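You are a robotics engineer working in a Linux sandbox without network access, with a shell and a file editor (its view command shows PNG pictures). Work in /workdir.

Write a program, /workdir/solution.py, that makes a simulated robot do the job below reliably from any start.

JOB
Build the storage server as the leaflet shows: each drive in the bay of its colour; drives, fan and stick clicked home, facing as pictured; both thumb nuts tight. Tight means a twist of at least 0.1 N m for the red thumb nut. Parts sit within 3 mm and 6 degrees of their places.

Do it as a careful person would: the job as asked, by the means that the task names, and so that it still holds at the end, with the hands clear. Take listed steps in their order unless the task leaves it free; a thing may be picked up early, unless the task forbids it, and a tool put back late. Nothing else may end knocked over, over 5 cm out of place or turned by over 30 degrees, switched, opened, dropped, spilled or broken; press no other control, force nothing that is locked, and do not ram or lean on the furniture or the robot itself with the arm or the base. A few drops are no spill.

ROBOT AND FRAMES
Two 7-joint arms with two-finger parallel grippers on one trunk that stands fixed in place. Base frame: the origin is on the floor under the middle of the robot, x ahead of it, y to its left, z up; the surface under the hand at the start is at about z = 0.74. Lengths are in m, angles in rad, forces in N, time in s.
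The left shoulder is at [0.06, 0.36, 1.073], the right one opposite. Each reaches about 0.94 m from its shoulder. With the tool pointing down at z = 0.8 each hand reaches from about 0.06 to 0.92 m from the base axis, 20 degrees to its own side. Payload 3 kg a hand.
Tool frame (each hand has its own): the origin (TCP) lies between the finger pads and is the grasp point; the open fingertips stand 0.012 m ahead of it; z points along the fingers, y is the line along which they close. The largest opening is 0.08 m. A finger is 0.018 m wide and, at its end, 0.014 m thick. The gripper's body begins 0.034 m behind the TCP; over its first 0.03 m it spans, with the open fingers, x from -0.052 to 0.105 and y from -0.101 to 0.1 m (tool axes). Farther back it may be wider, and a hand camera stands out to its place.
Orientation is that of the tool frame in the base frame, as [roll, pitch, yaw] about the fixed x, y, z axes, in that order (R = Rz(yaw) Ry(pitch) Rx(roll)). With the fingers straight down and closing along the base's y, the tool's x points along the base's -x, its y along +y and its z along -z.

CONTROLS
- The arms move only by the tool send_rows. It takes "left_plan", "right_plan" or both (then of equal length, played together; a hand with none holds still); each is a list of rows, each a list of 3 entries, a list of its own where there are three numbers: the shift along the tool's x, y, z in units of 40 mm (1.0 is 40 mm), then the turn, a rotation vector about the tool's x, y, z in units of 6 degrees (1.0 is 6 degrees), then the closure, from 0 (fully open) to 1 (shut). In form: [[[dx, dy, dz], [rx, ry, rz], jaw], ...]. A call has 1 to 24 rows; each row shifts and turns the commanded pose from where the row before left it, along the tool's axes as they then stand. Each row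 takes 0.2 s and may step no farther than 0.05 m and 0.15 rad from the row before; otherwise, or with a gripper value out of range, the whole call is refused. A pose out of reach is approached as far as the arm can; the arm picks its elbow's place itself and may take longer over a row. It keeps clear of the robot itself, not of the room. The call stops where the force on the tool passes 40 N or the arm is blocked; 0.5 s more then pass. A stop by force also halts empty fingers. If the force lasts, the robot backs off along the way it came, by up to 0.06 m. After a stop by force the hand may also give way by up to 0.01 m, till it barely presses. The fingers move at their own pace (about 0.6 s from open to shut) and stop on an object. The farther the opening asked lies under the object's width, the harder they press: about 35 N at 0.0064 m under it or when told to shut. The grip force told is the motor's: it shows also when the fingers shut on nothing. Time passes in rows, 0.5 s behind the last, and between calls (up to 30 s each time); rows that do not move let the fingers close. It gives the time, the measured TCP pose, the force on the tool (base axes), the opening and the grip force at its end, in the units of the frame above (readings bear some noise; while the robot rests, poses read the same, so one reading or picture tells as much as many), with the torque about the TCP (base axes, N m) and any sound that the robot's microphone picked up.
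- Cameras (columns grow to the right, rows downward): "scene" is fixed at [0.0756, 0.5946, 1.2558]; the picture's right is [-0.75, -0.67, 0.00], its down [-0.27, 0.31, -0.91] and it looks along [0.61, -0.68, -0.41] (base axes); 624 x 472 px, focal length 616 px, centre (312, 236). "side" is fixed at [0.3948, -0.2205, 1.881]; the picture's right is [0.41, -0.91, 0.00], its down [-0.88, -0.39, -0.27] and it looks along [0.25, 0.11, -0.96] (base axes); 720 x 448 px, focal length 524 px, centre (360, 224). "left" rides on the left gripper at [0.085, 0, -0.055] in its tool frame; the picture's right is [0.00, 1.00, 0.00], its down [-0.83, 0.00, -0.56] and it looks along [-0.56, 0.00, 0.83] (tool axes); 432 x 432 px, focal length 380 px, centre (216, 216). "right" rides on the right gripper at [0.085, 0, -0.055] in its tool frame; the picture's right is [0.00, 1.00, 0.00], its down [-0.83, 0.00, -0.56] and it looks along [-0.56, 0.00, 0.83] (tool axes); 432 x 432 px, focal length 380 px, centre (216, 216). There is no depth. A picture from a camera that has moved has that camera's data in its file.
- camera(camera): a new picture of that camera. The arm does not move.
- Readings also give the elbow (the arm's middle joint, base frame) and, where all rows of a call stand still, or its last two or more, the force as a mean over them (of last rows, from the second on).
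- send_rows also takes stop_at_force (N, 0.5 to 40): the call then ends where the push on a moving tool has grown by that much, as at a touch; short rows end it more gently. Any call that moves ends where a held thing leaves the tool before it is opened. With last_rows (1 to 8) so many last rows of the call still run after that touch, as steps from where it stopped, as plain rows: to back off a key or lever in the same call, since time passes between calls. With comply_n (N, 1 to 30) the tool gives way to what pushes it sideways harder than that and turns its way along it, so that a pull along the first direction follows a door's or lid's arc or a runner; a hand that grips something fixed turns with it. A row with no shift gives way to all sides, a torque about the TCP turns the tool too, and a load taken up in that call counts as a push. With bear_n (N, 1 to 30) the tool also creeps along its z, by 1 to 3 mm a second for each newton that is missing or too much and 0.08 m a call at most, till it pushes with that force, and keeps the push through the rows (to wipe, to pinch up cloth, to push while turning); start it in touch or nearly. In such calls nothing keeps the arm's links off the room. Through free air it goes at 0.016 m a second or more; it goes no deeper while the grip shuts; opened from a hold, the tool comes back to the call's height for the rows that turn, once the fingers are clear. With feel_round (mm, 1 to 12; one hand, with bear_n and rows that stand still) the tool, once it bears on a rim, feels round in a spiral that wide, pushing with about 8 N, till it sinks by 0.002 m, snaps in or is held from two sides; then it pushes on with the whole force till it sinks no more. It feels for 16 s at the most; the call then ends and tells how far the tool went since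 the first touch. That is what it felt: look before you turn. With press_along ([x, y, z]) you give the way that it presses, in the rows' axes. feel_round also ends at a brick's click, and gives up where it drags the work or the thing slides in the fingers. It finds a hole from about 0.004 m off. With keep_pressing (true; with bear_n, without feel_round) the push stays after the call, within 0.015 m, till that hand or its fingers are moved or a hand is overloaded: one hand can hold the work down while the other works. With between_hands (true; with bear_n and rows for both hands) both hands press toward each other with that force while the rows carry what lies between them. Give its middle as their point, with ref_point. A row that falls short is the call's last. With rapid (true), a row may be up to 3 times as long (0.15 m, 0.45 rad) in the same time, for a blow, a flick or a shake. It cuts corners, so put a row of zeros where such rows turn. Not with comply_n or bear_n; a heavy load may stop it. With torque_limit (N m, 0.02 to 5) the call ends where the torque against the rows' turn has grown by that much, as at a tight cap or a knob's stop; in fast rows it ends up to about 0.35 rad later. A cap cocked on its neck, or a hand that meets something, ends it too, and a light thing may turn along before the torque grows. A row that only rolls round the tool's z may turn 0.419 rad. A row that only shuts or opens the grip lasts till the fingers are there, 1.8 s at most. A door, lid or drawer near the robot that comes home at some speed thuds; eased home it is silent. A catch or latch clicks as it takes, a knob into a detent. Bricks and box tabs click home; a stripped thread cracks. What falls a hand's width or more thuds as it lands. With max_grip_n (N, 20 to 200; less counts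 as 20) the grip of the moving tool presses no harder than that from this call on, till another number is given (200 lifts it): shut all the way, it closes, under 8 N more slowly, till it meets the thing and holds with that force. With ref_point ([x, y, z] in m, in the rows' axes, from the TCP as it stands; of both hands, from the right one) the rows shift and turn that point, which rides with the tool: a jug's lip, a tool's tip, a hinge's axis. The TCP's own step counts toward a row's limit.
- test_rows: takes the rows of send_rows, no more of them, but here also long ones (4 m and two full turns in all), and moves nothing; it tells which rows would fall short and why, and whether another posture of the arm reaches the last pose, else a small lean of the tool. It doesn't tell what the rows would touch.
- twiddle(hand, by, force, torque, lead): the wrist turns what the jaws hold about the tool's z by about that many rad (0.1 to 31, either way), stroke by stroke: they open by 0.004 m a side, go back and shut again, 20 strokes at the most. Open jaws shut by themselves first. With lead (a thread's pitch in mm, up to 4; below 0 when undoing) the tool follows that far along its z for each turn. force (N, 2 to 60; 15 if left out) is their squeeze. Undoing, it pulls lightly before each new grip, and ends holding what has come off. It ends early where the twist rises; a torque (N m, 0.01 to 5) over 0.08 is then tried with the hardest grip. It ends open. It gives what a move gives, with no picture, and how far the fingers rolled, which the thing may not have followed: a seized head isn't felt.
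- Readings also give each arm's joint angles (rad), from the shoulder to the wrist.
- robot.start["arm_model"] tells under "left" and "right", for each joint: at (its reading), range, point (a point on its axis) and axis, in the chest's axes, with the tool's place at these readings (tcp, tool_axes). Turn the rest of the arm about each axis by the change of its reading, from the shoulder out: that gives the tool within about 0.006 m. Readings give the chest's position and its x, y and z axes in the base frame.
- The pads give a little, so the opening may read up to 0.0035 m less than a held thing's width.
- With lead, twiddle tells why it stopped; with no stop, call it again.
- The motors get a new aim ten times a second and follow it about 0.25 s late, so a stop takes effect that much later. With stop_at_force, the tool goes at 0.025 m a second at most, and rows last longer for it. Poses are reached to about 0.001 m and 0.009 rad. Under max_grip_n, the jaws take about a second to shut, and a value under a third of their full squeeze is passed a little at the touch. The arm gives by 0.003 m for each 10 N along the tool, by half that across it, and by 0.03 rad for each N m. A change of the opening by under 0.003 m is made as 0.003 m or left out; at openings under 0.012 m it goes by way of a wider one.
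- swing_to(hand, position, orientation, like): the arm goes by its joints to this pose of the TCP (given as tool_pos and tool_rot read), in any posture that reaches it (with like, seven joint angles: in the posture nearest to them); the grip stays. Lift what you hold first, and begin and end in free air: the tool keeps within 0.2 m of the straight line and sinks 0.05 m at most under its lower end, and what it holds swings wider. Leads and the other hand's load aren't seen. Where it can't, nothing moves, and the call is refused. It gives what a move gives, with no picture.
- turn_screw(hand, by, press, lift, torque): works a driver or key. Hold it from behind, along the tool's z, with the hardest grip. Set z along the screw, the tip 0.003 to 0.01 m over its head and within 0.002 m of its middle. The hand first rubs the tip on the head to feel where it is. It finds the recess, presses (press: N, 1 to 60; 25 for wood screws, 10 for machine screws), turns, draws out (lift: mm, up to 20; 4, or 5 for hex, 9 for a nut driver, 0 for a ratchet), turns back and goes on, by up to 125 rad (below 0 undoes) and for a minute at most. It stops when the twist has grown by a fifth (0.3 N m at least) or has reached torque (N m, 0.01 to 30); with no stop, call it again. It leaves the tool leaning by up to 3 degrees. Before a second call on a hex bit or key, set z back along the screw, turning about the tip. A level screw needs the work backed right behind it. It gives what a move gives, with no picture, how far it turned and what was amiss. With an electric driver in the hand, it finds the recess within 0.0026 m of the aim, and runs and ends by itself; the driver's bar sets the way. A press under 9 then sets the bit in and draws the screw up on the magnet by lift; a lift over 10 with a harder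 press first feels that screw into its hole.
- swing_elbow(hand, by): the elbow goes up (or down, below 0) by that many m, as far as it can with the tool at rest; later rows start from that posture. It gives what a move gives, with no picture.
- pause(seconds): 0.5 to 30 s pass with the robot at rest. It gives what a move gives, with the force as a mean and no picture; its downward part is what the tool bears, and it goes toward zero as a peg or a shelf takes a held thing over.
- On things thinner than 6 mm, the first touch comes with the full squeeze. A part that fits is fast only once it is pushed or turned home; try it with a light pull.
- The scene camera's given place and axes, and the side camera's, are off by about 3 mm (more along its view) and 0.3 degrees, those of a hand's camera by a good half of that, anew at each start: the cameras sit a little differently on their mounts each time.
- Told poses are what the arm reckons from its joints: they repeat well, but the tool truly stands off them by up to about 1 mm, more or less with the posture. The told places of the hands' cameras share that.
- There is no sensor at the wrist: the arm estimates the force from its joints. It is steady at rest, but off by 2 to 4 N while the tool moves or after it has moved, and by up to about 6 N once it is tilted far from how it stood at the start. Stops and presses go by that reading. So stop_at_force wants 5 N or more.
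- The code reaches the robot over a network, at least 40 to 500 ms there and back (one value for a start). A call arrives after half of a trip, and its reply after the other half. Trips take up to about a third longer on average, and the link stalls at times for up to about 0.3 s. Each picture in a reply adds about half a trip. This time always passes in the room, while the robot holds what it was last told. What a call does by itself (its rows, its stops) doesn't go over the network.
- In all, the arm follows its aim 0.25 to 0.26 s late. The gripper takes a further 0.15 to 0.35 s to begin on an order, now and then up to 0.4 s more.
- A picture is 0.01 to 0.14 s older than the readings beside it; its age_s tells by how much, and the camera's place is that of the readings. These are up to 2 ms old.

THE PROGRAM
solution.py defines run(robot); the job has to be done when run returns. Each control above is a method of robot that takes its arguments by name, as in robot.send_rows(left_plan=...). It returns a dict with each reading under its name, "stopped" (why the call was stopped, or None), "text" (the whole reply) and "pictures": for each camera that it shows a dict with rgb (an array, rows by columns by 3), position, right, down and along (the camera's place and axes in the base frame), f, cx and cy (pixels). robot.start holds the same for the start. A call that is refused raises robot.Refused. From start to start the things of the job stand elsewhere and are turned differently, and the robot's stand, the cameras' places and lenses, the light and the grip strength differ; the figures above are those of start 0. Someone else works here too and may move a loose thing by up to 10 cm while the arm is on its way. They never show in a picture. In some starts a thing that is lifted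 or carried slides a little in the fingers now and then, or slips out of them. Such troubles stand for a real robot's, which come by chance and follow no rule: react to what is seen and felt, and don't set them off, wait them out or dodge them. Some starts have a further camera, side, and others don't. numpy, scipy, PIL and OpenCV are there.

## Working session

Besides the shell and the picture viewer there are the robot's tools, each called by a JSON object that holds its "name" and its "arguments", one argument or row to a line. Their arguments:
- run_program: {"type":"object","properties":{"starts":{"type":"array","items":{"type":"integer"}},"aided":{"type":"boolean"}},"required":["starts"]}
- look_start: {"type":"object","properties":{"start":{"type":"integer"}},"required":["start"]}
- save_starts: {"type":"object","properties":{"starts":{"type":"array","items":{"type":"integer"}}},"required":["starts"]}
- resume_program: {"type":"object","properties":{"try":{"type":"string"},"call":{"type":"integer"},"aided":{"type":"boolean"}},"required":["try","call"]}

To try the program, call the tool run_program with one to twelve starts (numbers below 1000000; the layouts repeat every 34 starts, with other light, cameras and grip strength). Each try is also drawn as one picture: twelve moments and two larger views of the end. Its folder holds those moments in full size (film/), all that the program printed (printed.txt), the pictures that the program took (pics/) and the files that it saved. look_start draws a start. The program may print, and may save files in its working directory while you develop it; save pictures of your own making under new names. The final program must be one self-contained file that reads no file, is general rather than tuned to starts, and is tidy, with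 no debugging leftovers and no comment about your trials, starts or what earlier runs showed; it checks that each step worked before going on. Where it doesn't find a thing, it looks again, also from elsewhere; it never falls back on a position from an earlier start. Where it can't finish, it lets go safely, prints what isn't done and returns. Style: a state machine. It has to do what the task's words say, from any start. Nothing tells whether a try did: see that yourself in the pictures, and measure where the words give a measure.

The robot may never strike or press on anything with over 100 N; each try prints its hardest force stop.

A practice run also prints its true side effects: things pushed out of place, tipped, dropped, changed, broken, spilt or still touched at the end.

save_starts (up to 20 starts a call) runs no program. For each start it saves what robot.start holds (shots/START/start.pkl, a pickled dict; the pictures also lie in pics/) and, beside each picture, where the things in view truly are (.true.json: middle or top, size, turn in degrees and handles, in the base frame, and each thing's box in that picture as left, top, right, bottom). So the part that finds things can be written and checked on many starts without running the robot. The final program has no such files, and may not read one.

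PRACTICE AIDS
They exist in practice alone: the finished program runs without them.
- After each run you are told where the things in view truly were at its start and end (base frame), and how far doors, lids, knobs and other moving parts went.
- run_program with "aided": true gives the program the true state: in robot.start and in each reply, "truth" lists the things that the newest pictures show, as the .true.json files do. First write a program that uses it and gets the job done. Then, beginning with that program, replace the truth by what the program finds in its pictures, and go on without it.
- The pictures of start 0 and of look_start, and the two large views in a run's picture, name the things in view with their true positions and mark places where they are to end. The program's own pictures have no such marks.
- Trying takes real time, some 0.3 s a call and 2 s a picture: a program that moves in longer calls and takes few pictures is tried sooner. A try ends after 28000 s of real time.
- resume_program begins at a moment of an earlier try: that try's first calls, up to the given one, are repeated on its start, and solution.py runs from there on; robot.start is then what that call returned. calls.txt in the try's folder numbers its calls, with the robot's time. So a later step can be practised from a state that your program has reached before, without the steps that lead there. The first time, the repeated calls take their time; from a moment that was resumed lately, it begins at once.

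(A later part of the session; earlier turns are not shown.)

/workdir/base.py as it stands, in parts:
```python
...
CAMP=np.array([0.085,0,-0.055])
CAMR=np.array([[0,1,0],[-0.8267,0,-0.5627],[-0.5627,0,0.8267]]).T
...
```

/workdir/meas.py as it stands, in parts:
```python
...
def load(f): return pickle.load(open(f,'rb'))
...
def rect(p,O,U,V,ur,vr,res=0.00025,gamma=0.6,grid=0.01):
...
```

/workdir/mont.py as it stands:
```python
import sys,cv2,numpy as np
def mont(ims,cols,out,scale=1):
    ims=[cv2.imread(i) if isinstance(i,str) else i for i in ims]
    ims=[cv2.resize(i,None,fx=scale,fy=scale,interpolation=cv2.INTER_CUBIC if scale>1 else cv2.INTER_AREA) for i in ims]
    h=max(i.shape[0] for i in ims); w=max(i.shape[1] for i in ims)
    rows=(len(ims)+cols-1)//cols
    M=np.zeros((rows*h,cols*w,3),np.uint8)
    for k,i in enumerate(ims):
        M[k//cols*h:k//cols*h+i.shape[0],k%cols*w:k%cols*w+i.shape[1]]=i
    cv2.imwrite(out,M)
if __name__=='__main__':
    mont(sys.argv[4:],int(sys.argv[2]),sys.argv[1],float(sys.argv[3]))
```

View /workdir/tmp/a.png

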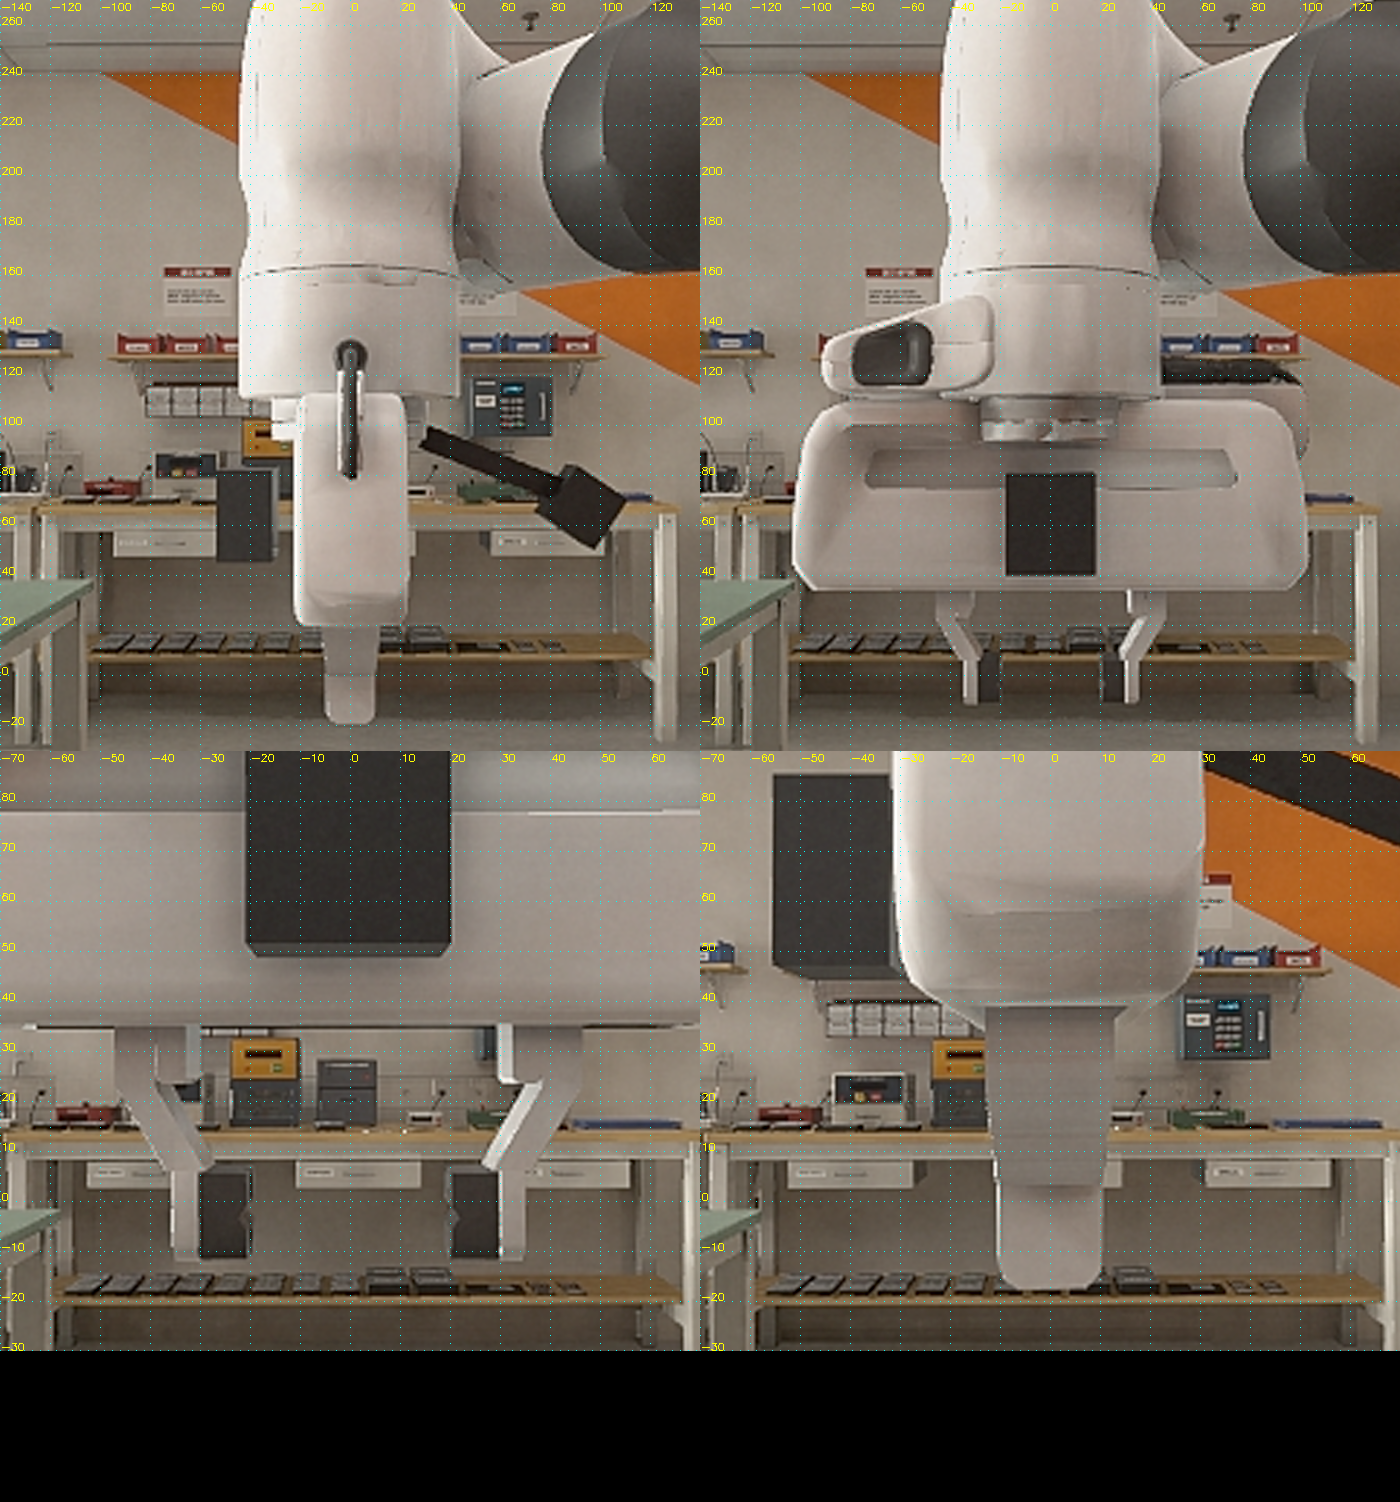

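View /workdir/tmp/b.png

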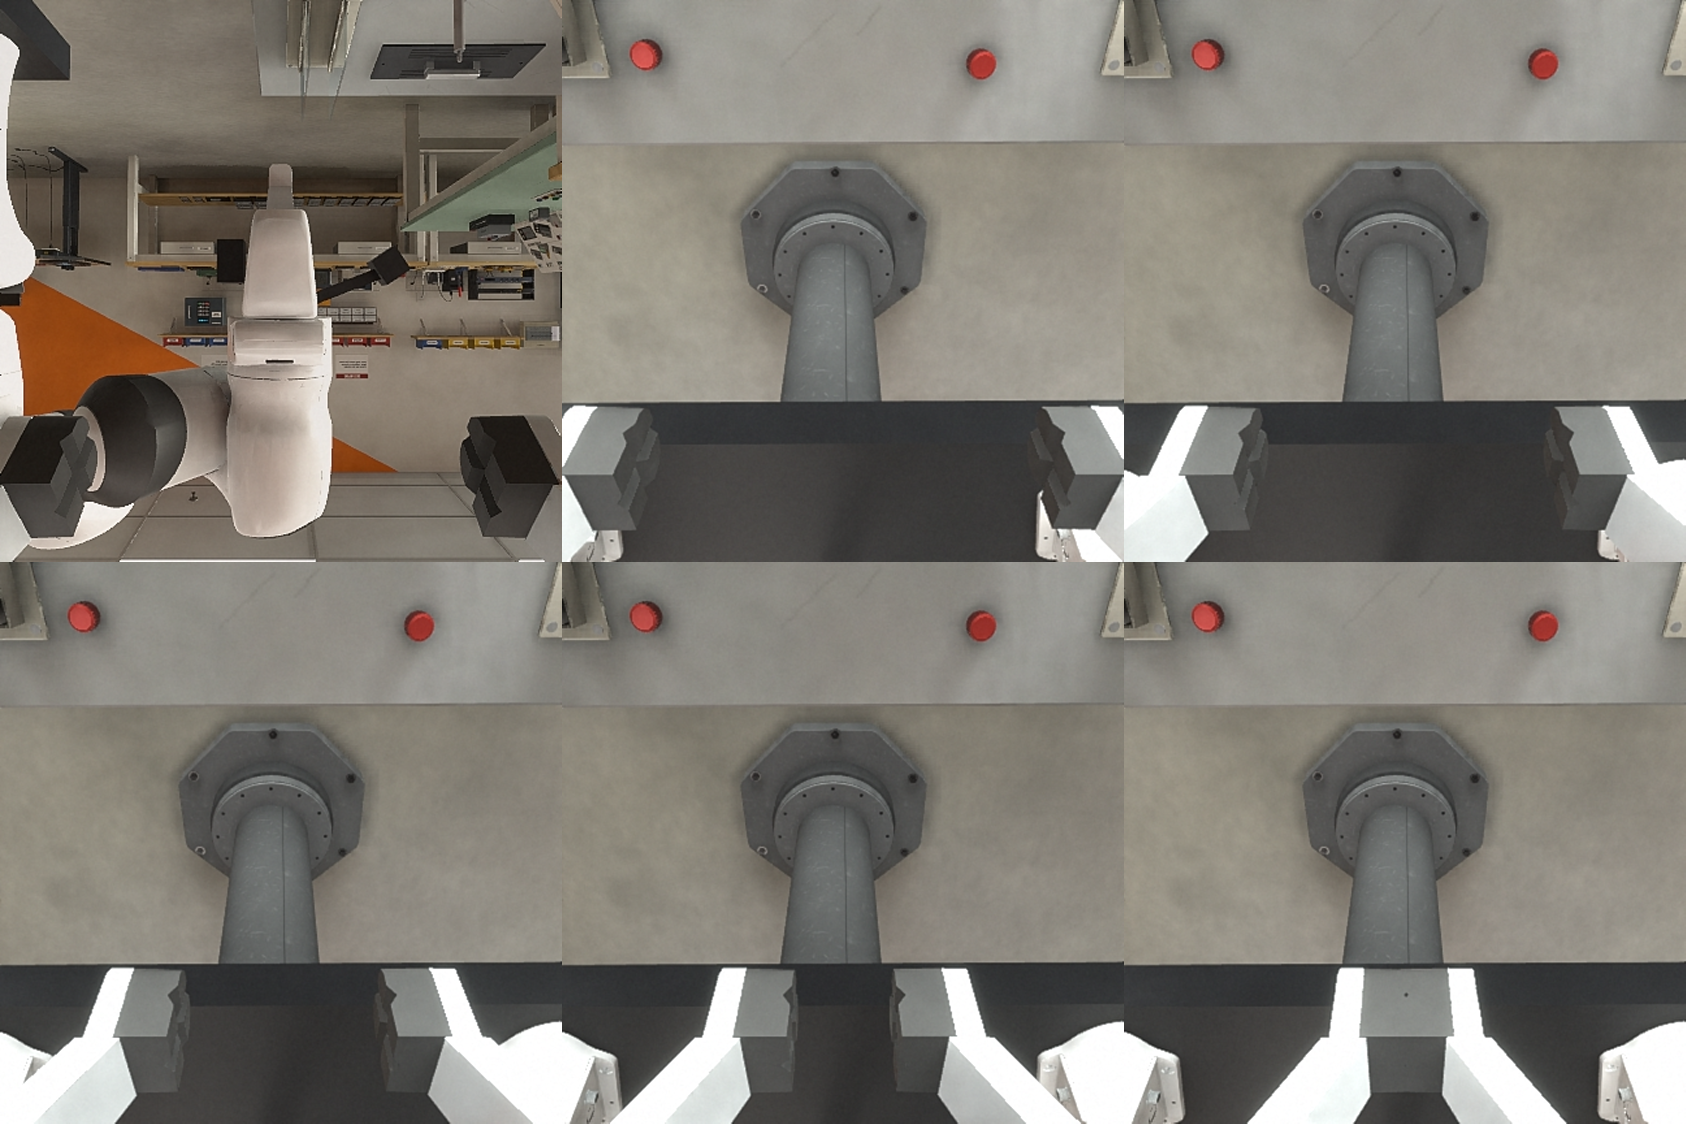

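```bash
cd /workdir; cat > t3.py <<E
from meas import *
from mont import mont
ims=[]
for n in ('j50','j100'):
    p=load('runs/010_start11/'+n+'.pkl')
    p.update(position=CAMP,right=CAMR[:,0],down=CAMR[:,1],along=CAMR[:,2])
    ims.append(rect(p,[0.00875,0,0],[0,1,0],[0,0,1],(-0.05,0.05),(-0.025,0.02),0.00007,gamma=0.8,grid=0.005))
mont(ims,1,'tmp/a.png')
E
python3 t3.py
```

```text
(no output)
```

View /workdir/tmp/a.png

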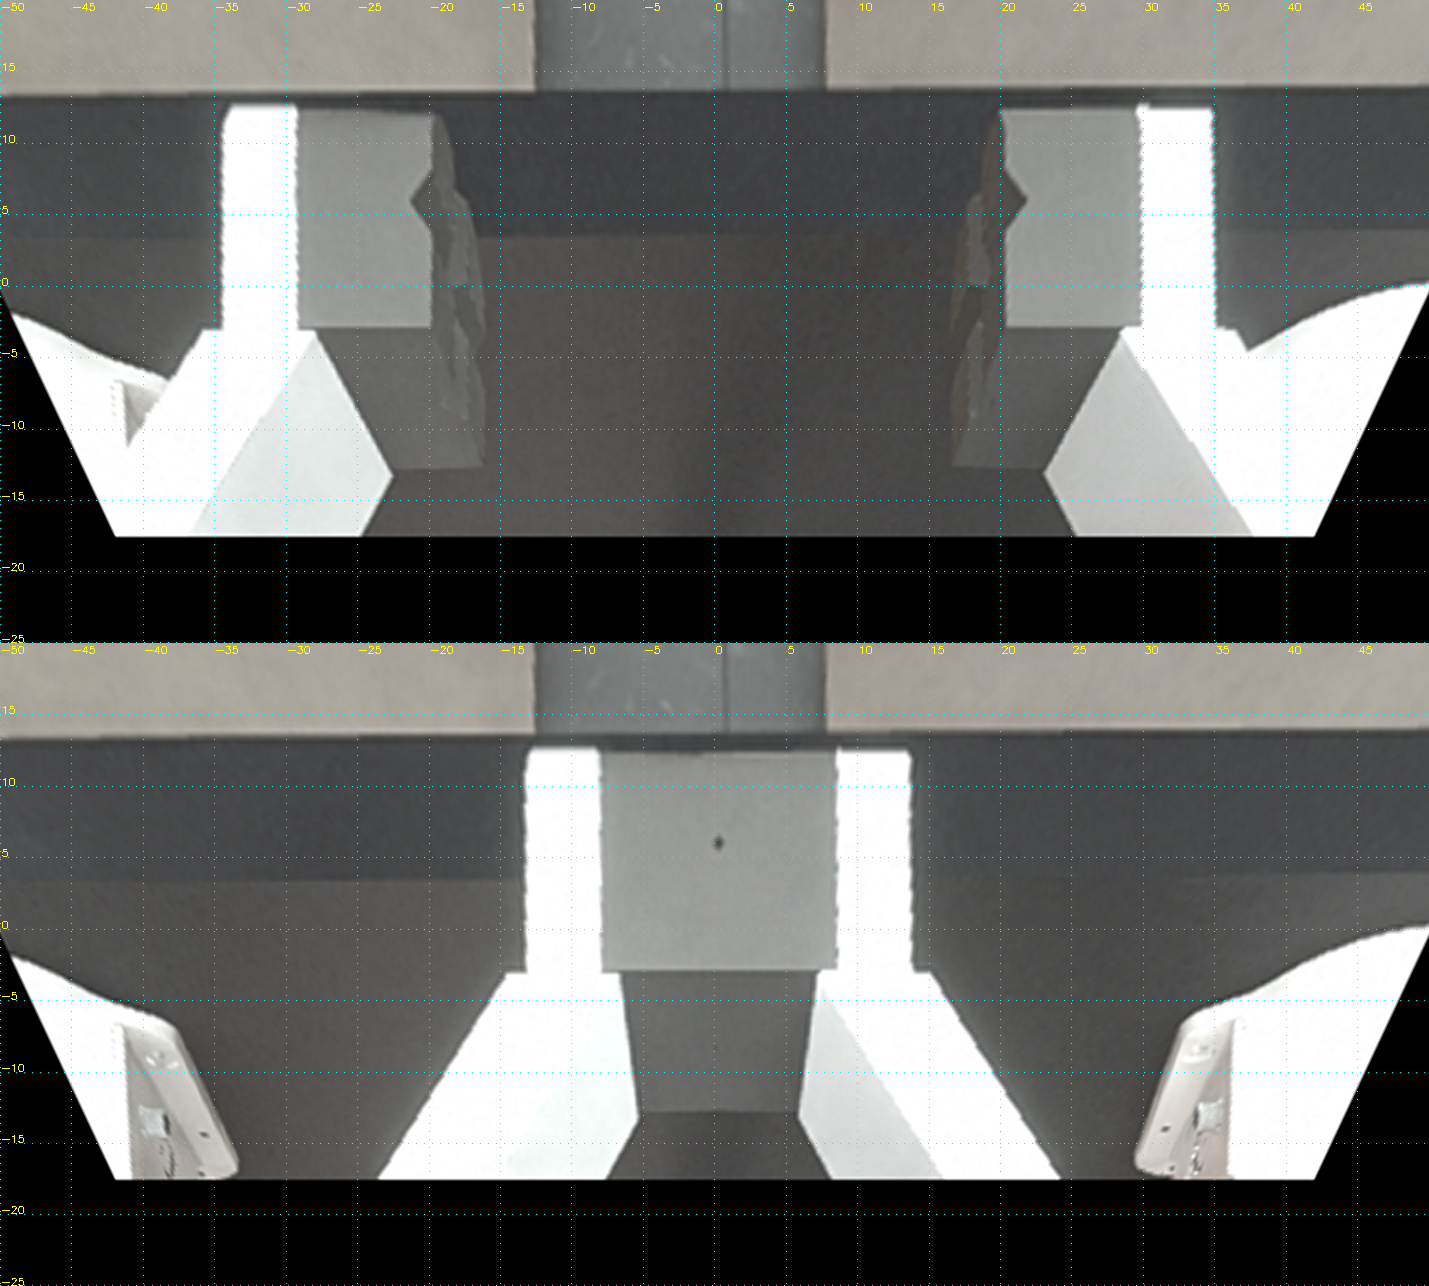

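```bash
mkdir -p /workdir/src; cd /workdir; cat > src/a_geom.py <<'E'
import itertools

import cv2
import numpy as np
from scipy.spatial.transform import Rotation

MM = 0.001
DEG = np.pi / 180
UP = np.array([0.0, 0.0, 1.0])
BENCH_Z = 0.74
SIDES = ("left", "right")


# ---------------------------------------------------------------- geometry

def frame(position=(0, 0, 0), rotation=None):
    pose = np.eye(4)
    pose[:3, 3] = position
    if rotation is not None:
        pose[:3, :3] = rotation
    return pose


def shift(x=0.0, y=0.0, z=0.0):
    return frame((x, y, z))


def turn(x=0.0, y=0.0, z=0.0):
    """The pose turned by this rotation vector."""
    return frame(rotation=cv2.Rodrigues(np.array([x, y, z], float))[0])


def inverse(pose):
    return frame(-pose[:3, :3].T @ pose[:3, 3], pose[:3, :3].T)


def place(pose, points):
    return np.asarray(points) @ pose[:3, :3].T + pose[:3, 3]


def unit(vectors):
    return vectors / (np.linalg.norm(vectors, axis=-1, keepdims=True) + 1e-12)


def rotation_vector(pose):
    return Rotation.from_matrix(pose[:3, :3]).as_rotvec()


def twist(step):
    return shift(*step[:3]) @ turn(*step[3:])


def untwist(pose):
    return np.r_[pose[:3, 3], rotation_vector(pose)]


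def apart(a, b):
    """Distance and angle between two poses."""
    step = untwist(inverse(a) @ b)
    return np.linalg.norm(step[:3]), np.linalg.norm(step[3:])


def heading(pose):
    return np.arctan2(pose[1, 0], pose[0, 0])


def wrapped(angle):
    return (angle + np.pi) % (2 * np.pi) - np.pi


class Boxes:
    """Oriented boxes: centres, axes (as columns) and half sizes."""

    def __init__(self, centre=(), axes=(), half=()):
        self.centre = np.reshape(centre, (-1, 3))
        self.axes = np.reshape(axes, (-1, 3, 3))
        self.half = np.reshape(half, (-1, 3))

    @classmethod
    def spanning(cls, spans):
        """Boxes from their x, y and z spans in mm."""
        spans = np.reshape(spans, (-1, 3, 2)) * MM
        return cls(spans.mean(2), [np.eye(3)] * len(spans), np.ptp(spans, axis=2) / 2)

    @classmethod
    def joined(cls, groups):
        groups = [cls(), *groups]
        return cls(*(np.concatenate([getattr(g, key) for g in groups]) for key in ("centre", "axes", "half")))

    def at(self, pose):
        return Boxes(place(pose, self.centre), pose[:3, :3] @ self.axes, self.half)

    def grown(self, by):
        return Boxes(self.centre, self.axes, np.maximum(self.half + by, 0.1 * MM))

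    def corners(self):
        signs = np.array(list(itertools.product((-1, 1), repeat=3)))
        return self.centre[:, None] + np.einsum("bij,bkj->bki", self.axes, signs * self.half[:, None])

    def distance(self, points):
        """Distance from each point to the nearest box."""
        local = np.einsum("bji,pbj->pbi", self.axes, np.asarray(points)[:, None] - self.centre)
        return np.linalg.norm(np.maximum(np.abs(local) - self.half, 0), axis=2).min(1, initial=1.0)

    def hide(self, points, eye):
        """Which points have a box between them and the eye."""
        start = np.einsum("bji,bj->bi", self.axes, eye - self.centre)
        ray = np.einsum("bji,pj->pbi", self.axes, points - eye) + 1e-12
        near, far = (-self.half - start) / ray, (self.half - start) / ray
        enter, leave = np.minimum(near, far).max(2), np.maximum(near, far).min(2)
        return ((enter < leave) & (enter < 1) & (leave > 0)).any(1)

    def gap(self, other):
        """A lower bound of the distance to other boxes, by separating axes; below 0 they overlap."""
        offset = other.centre[None] - self.centre[:, None]
        radii = np.linalg.norm(self.half, axis=1)[:, None] + np.linalg.norm(other.half, axis=1)
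        i, j = np.nonzero(np.linalg.norm(offset, axis=2) - radii < 0.05)
        if not len(i):
            return 0.05
        a, b = self.axes[i].transpose(0, 2, 1), other.axes[j].transpose(0, 2, 1)
        crossed = np.cross(a[:, :, None], b[:, None]).reshape(-1, 9, 3)
        ways = unit(np.concatenate([a, b, crossed, offset[i, j, None]], axis=1))
        reach = (np.abs(ways @ self.axes[i]) @ self.half[i, :, None]
                 + np.abs(ways @ other.axes[j]) @ other.half[j, :, None])
        gaps = (np.abs(ways @ offset[i, j, :, None]) - reach)[..., 0]
        gaps[np.linalg.norm(ways, axis=2) < 0.5] = -1
        return min(0.05, gaps.max(1).min())
E
cat > dev_shape.py <<'E'
E
cat > t4.py <<'E'
from meas import *
from mont import mont
R='runs/006_start6/'
def L(n): return load(R+n+'.pkl')
O=np.array([0.684+0.0145,0.045,0.74])
U=[0,-1,0];V=[1,0,0]
ims=[rect(L('c_top2'),O+[0,0,0.061],U,V,(-0.07,0.07),(-0.045,0.045),0.00016,grid=0.005),
rect(L('c_top3'),O+[0,0,0.044],U,V,(0.0,0.14),(-0.065,0.07),0.00016,gamma=0.45,grid=0.005),
rect(L('c_top1'),O+[0,0,0.044],U,V,(-0.14,0.0),(-0.065,0.07),0.00016,gamma=0.45,grid=0.005),
rect(L('usb'),O+[0,0,0.034],U,V,(0.06,0.11),(-0.1,-0.06),0.00006,gamma=0.6,grid=0.005)]
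mont(ims,2,'tmp/a.png')
E
python3 t4.py
```

```text
(no output)
```

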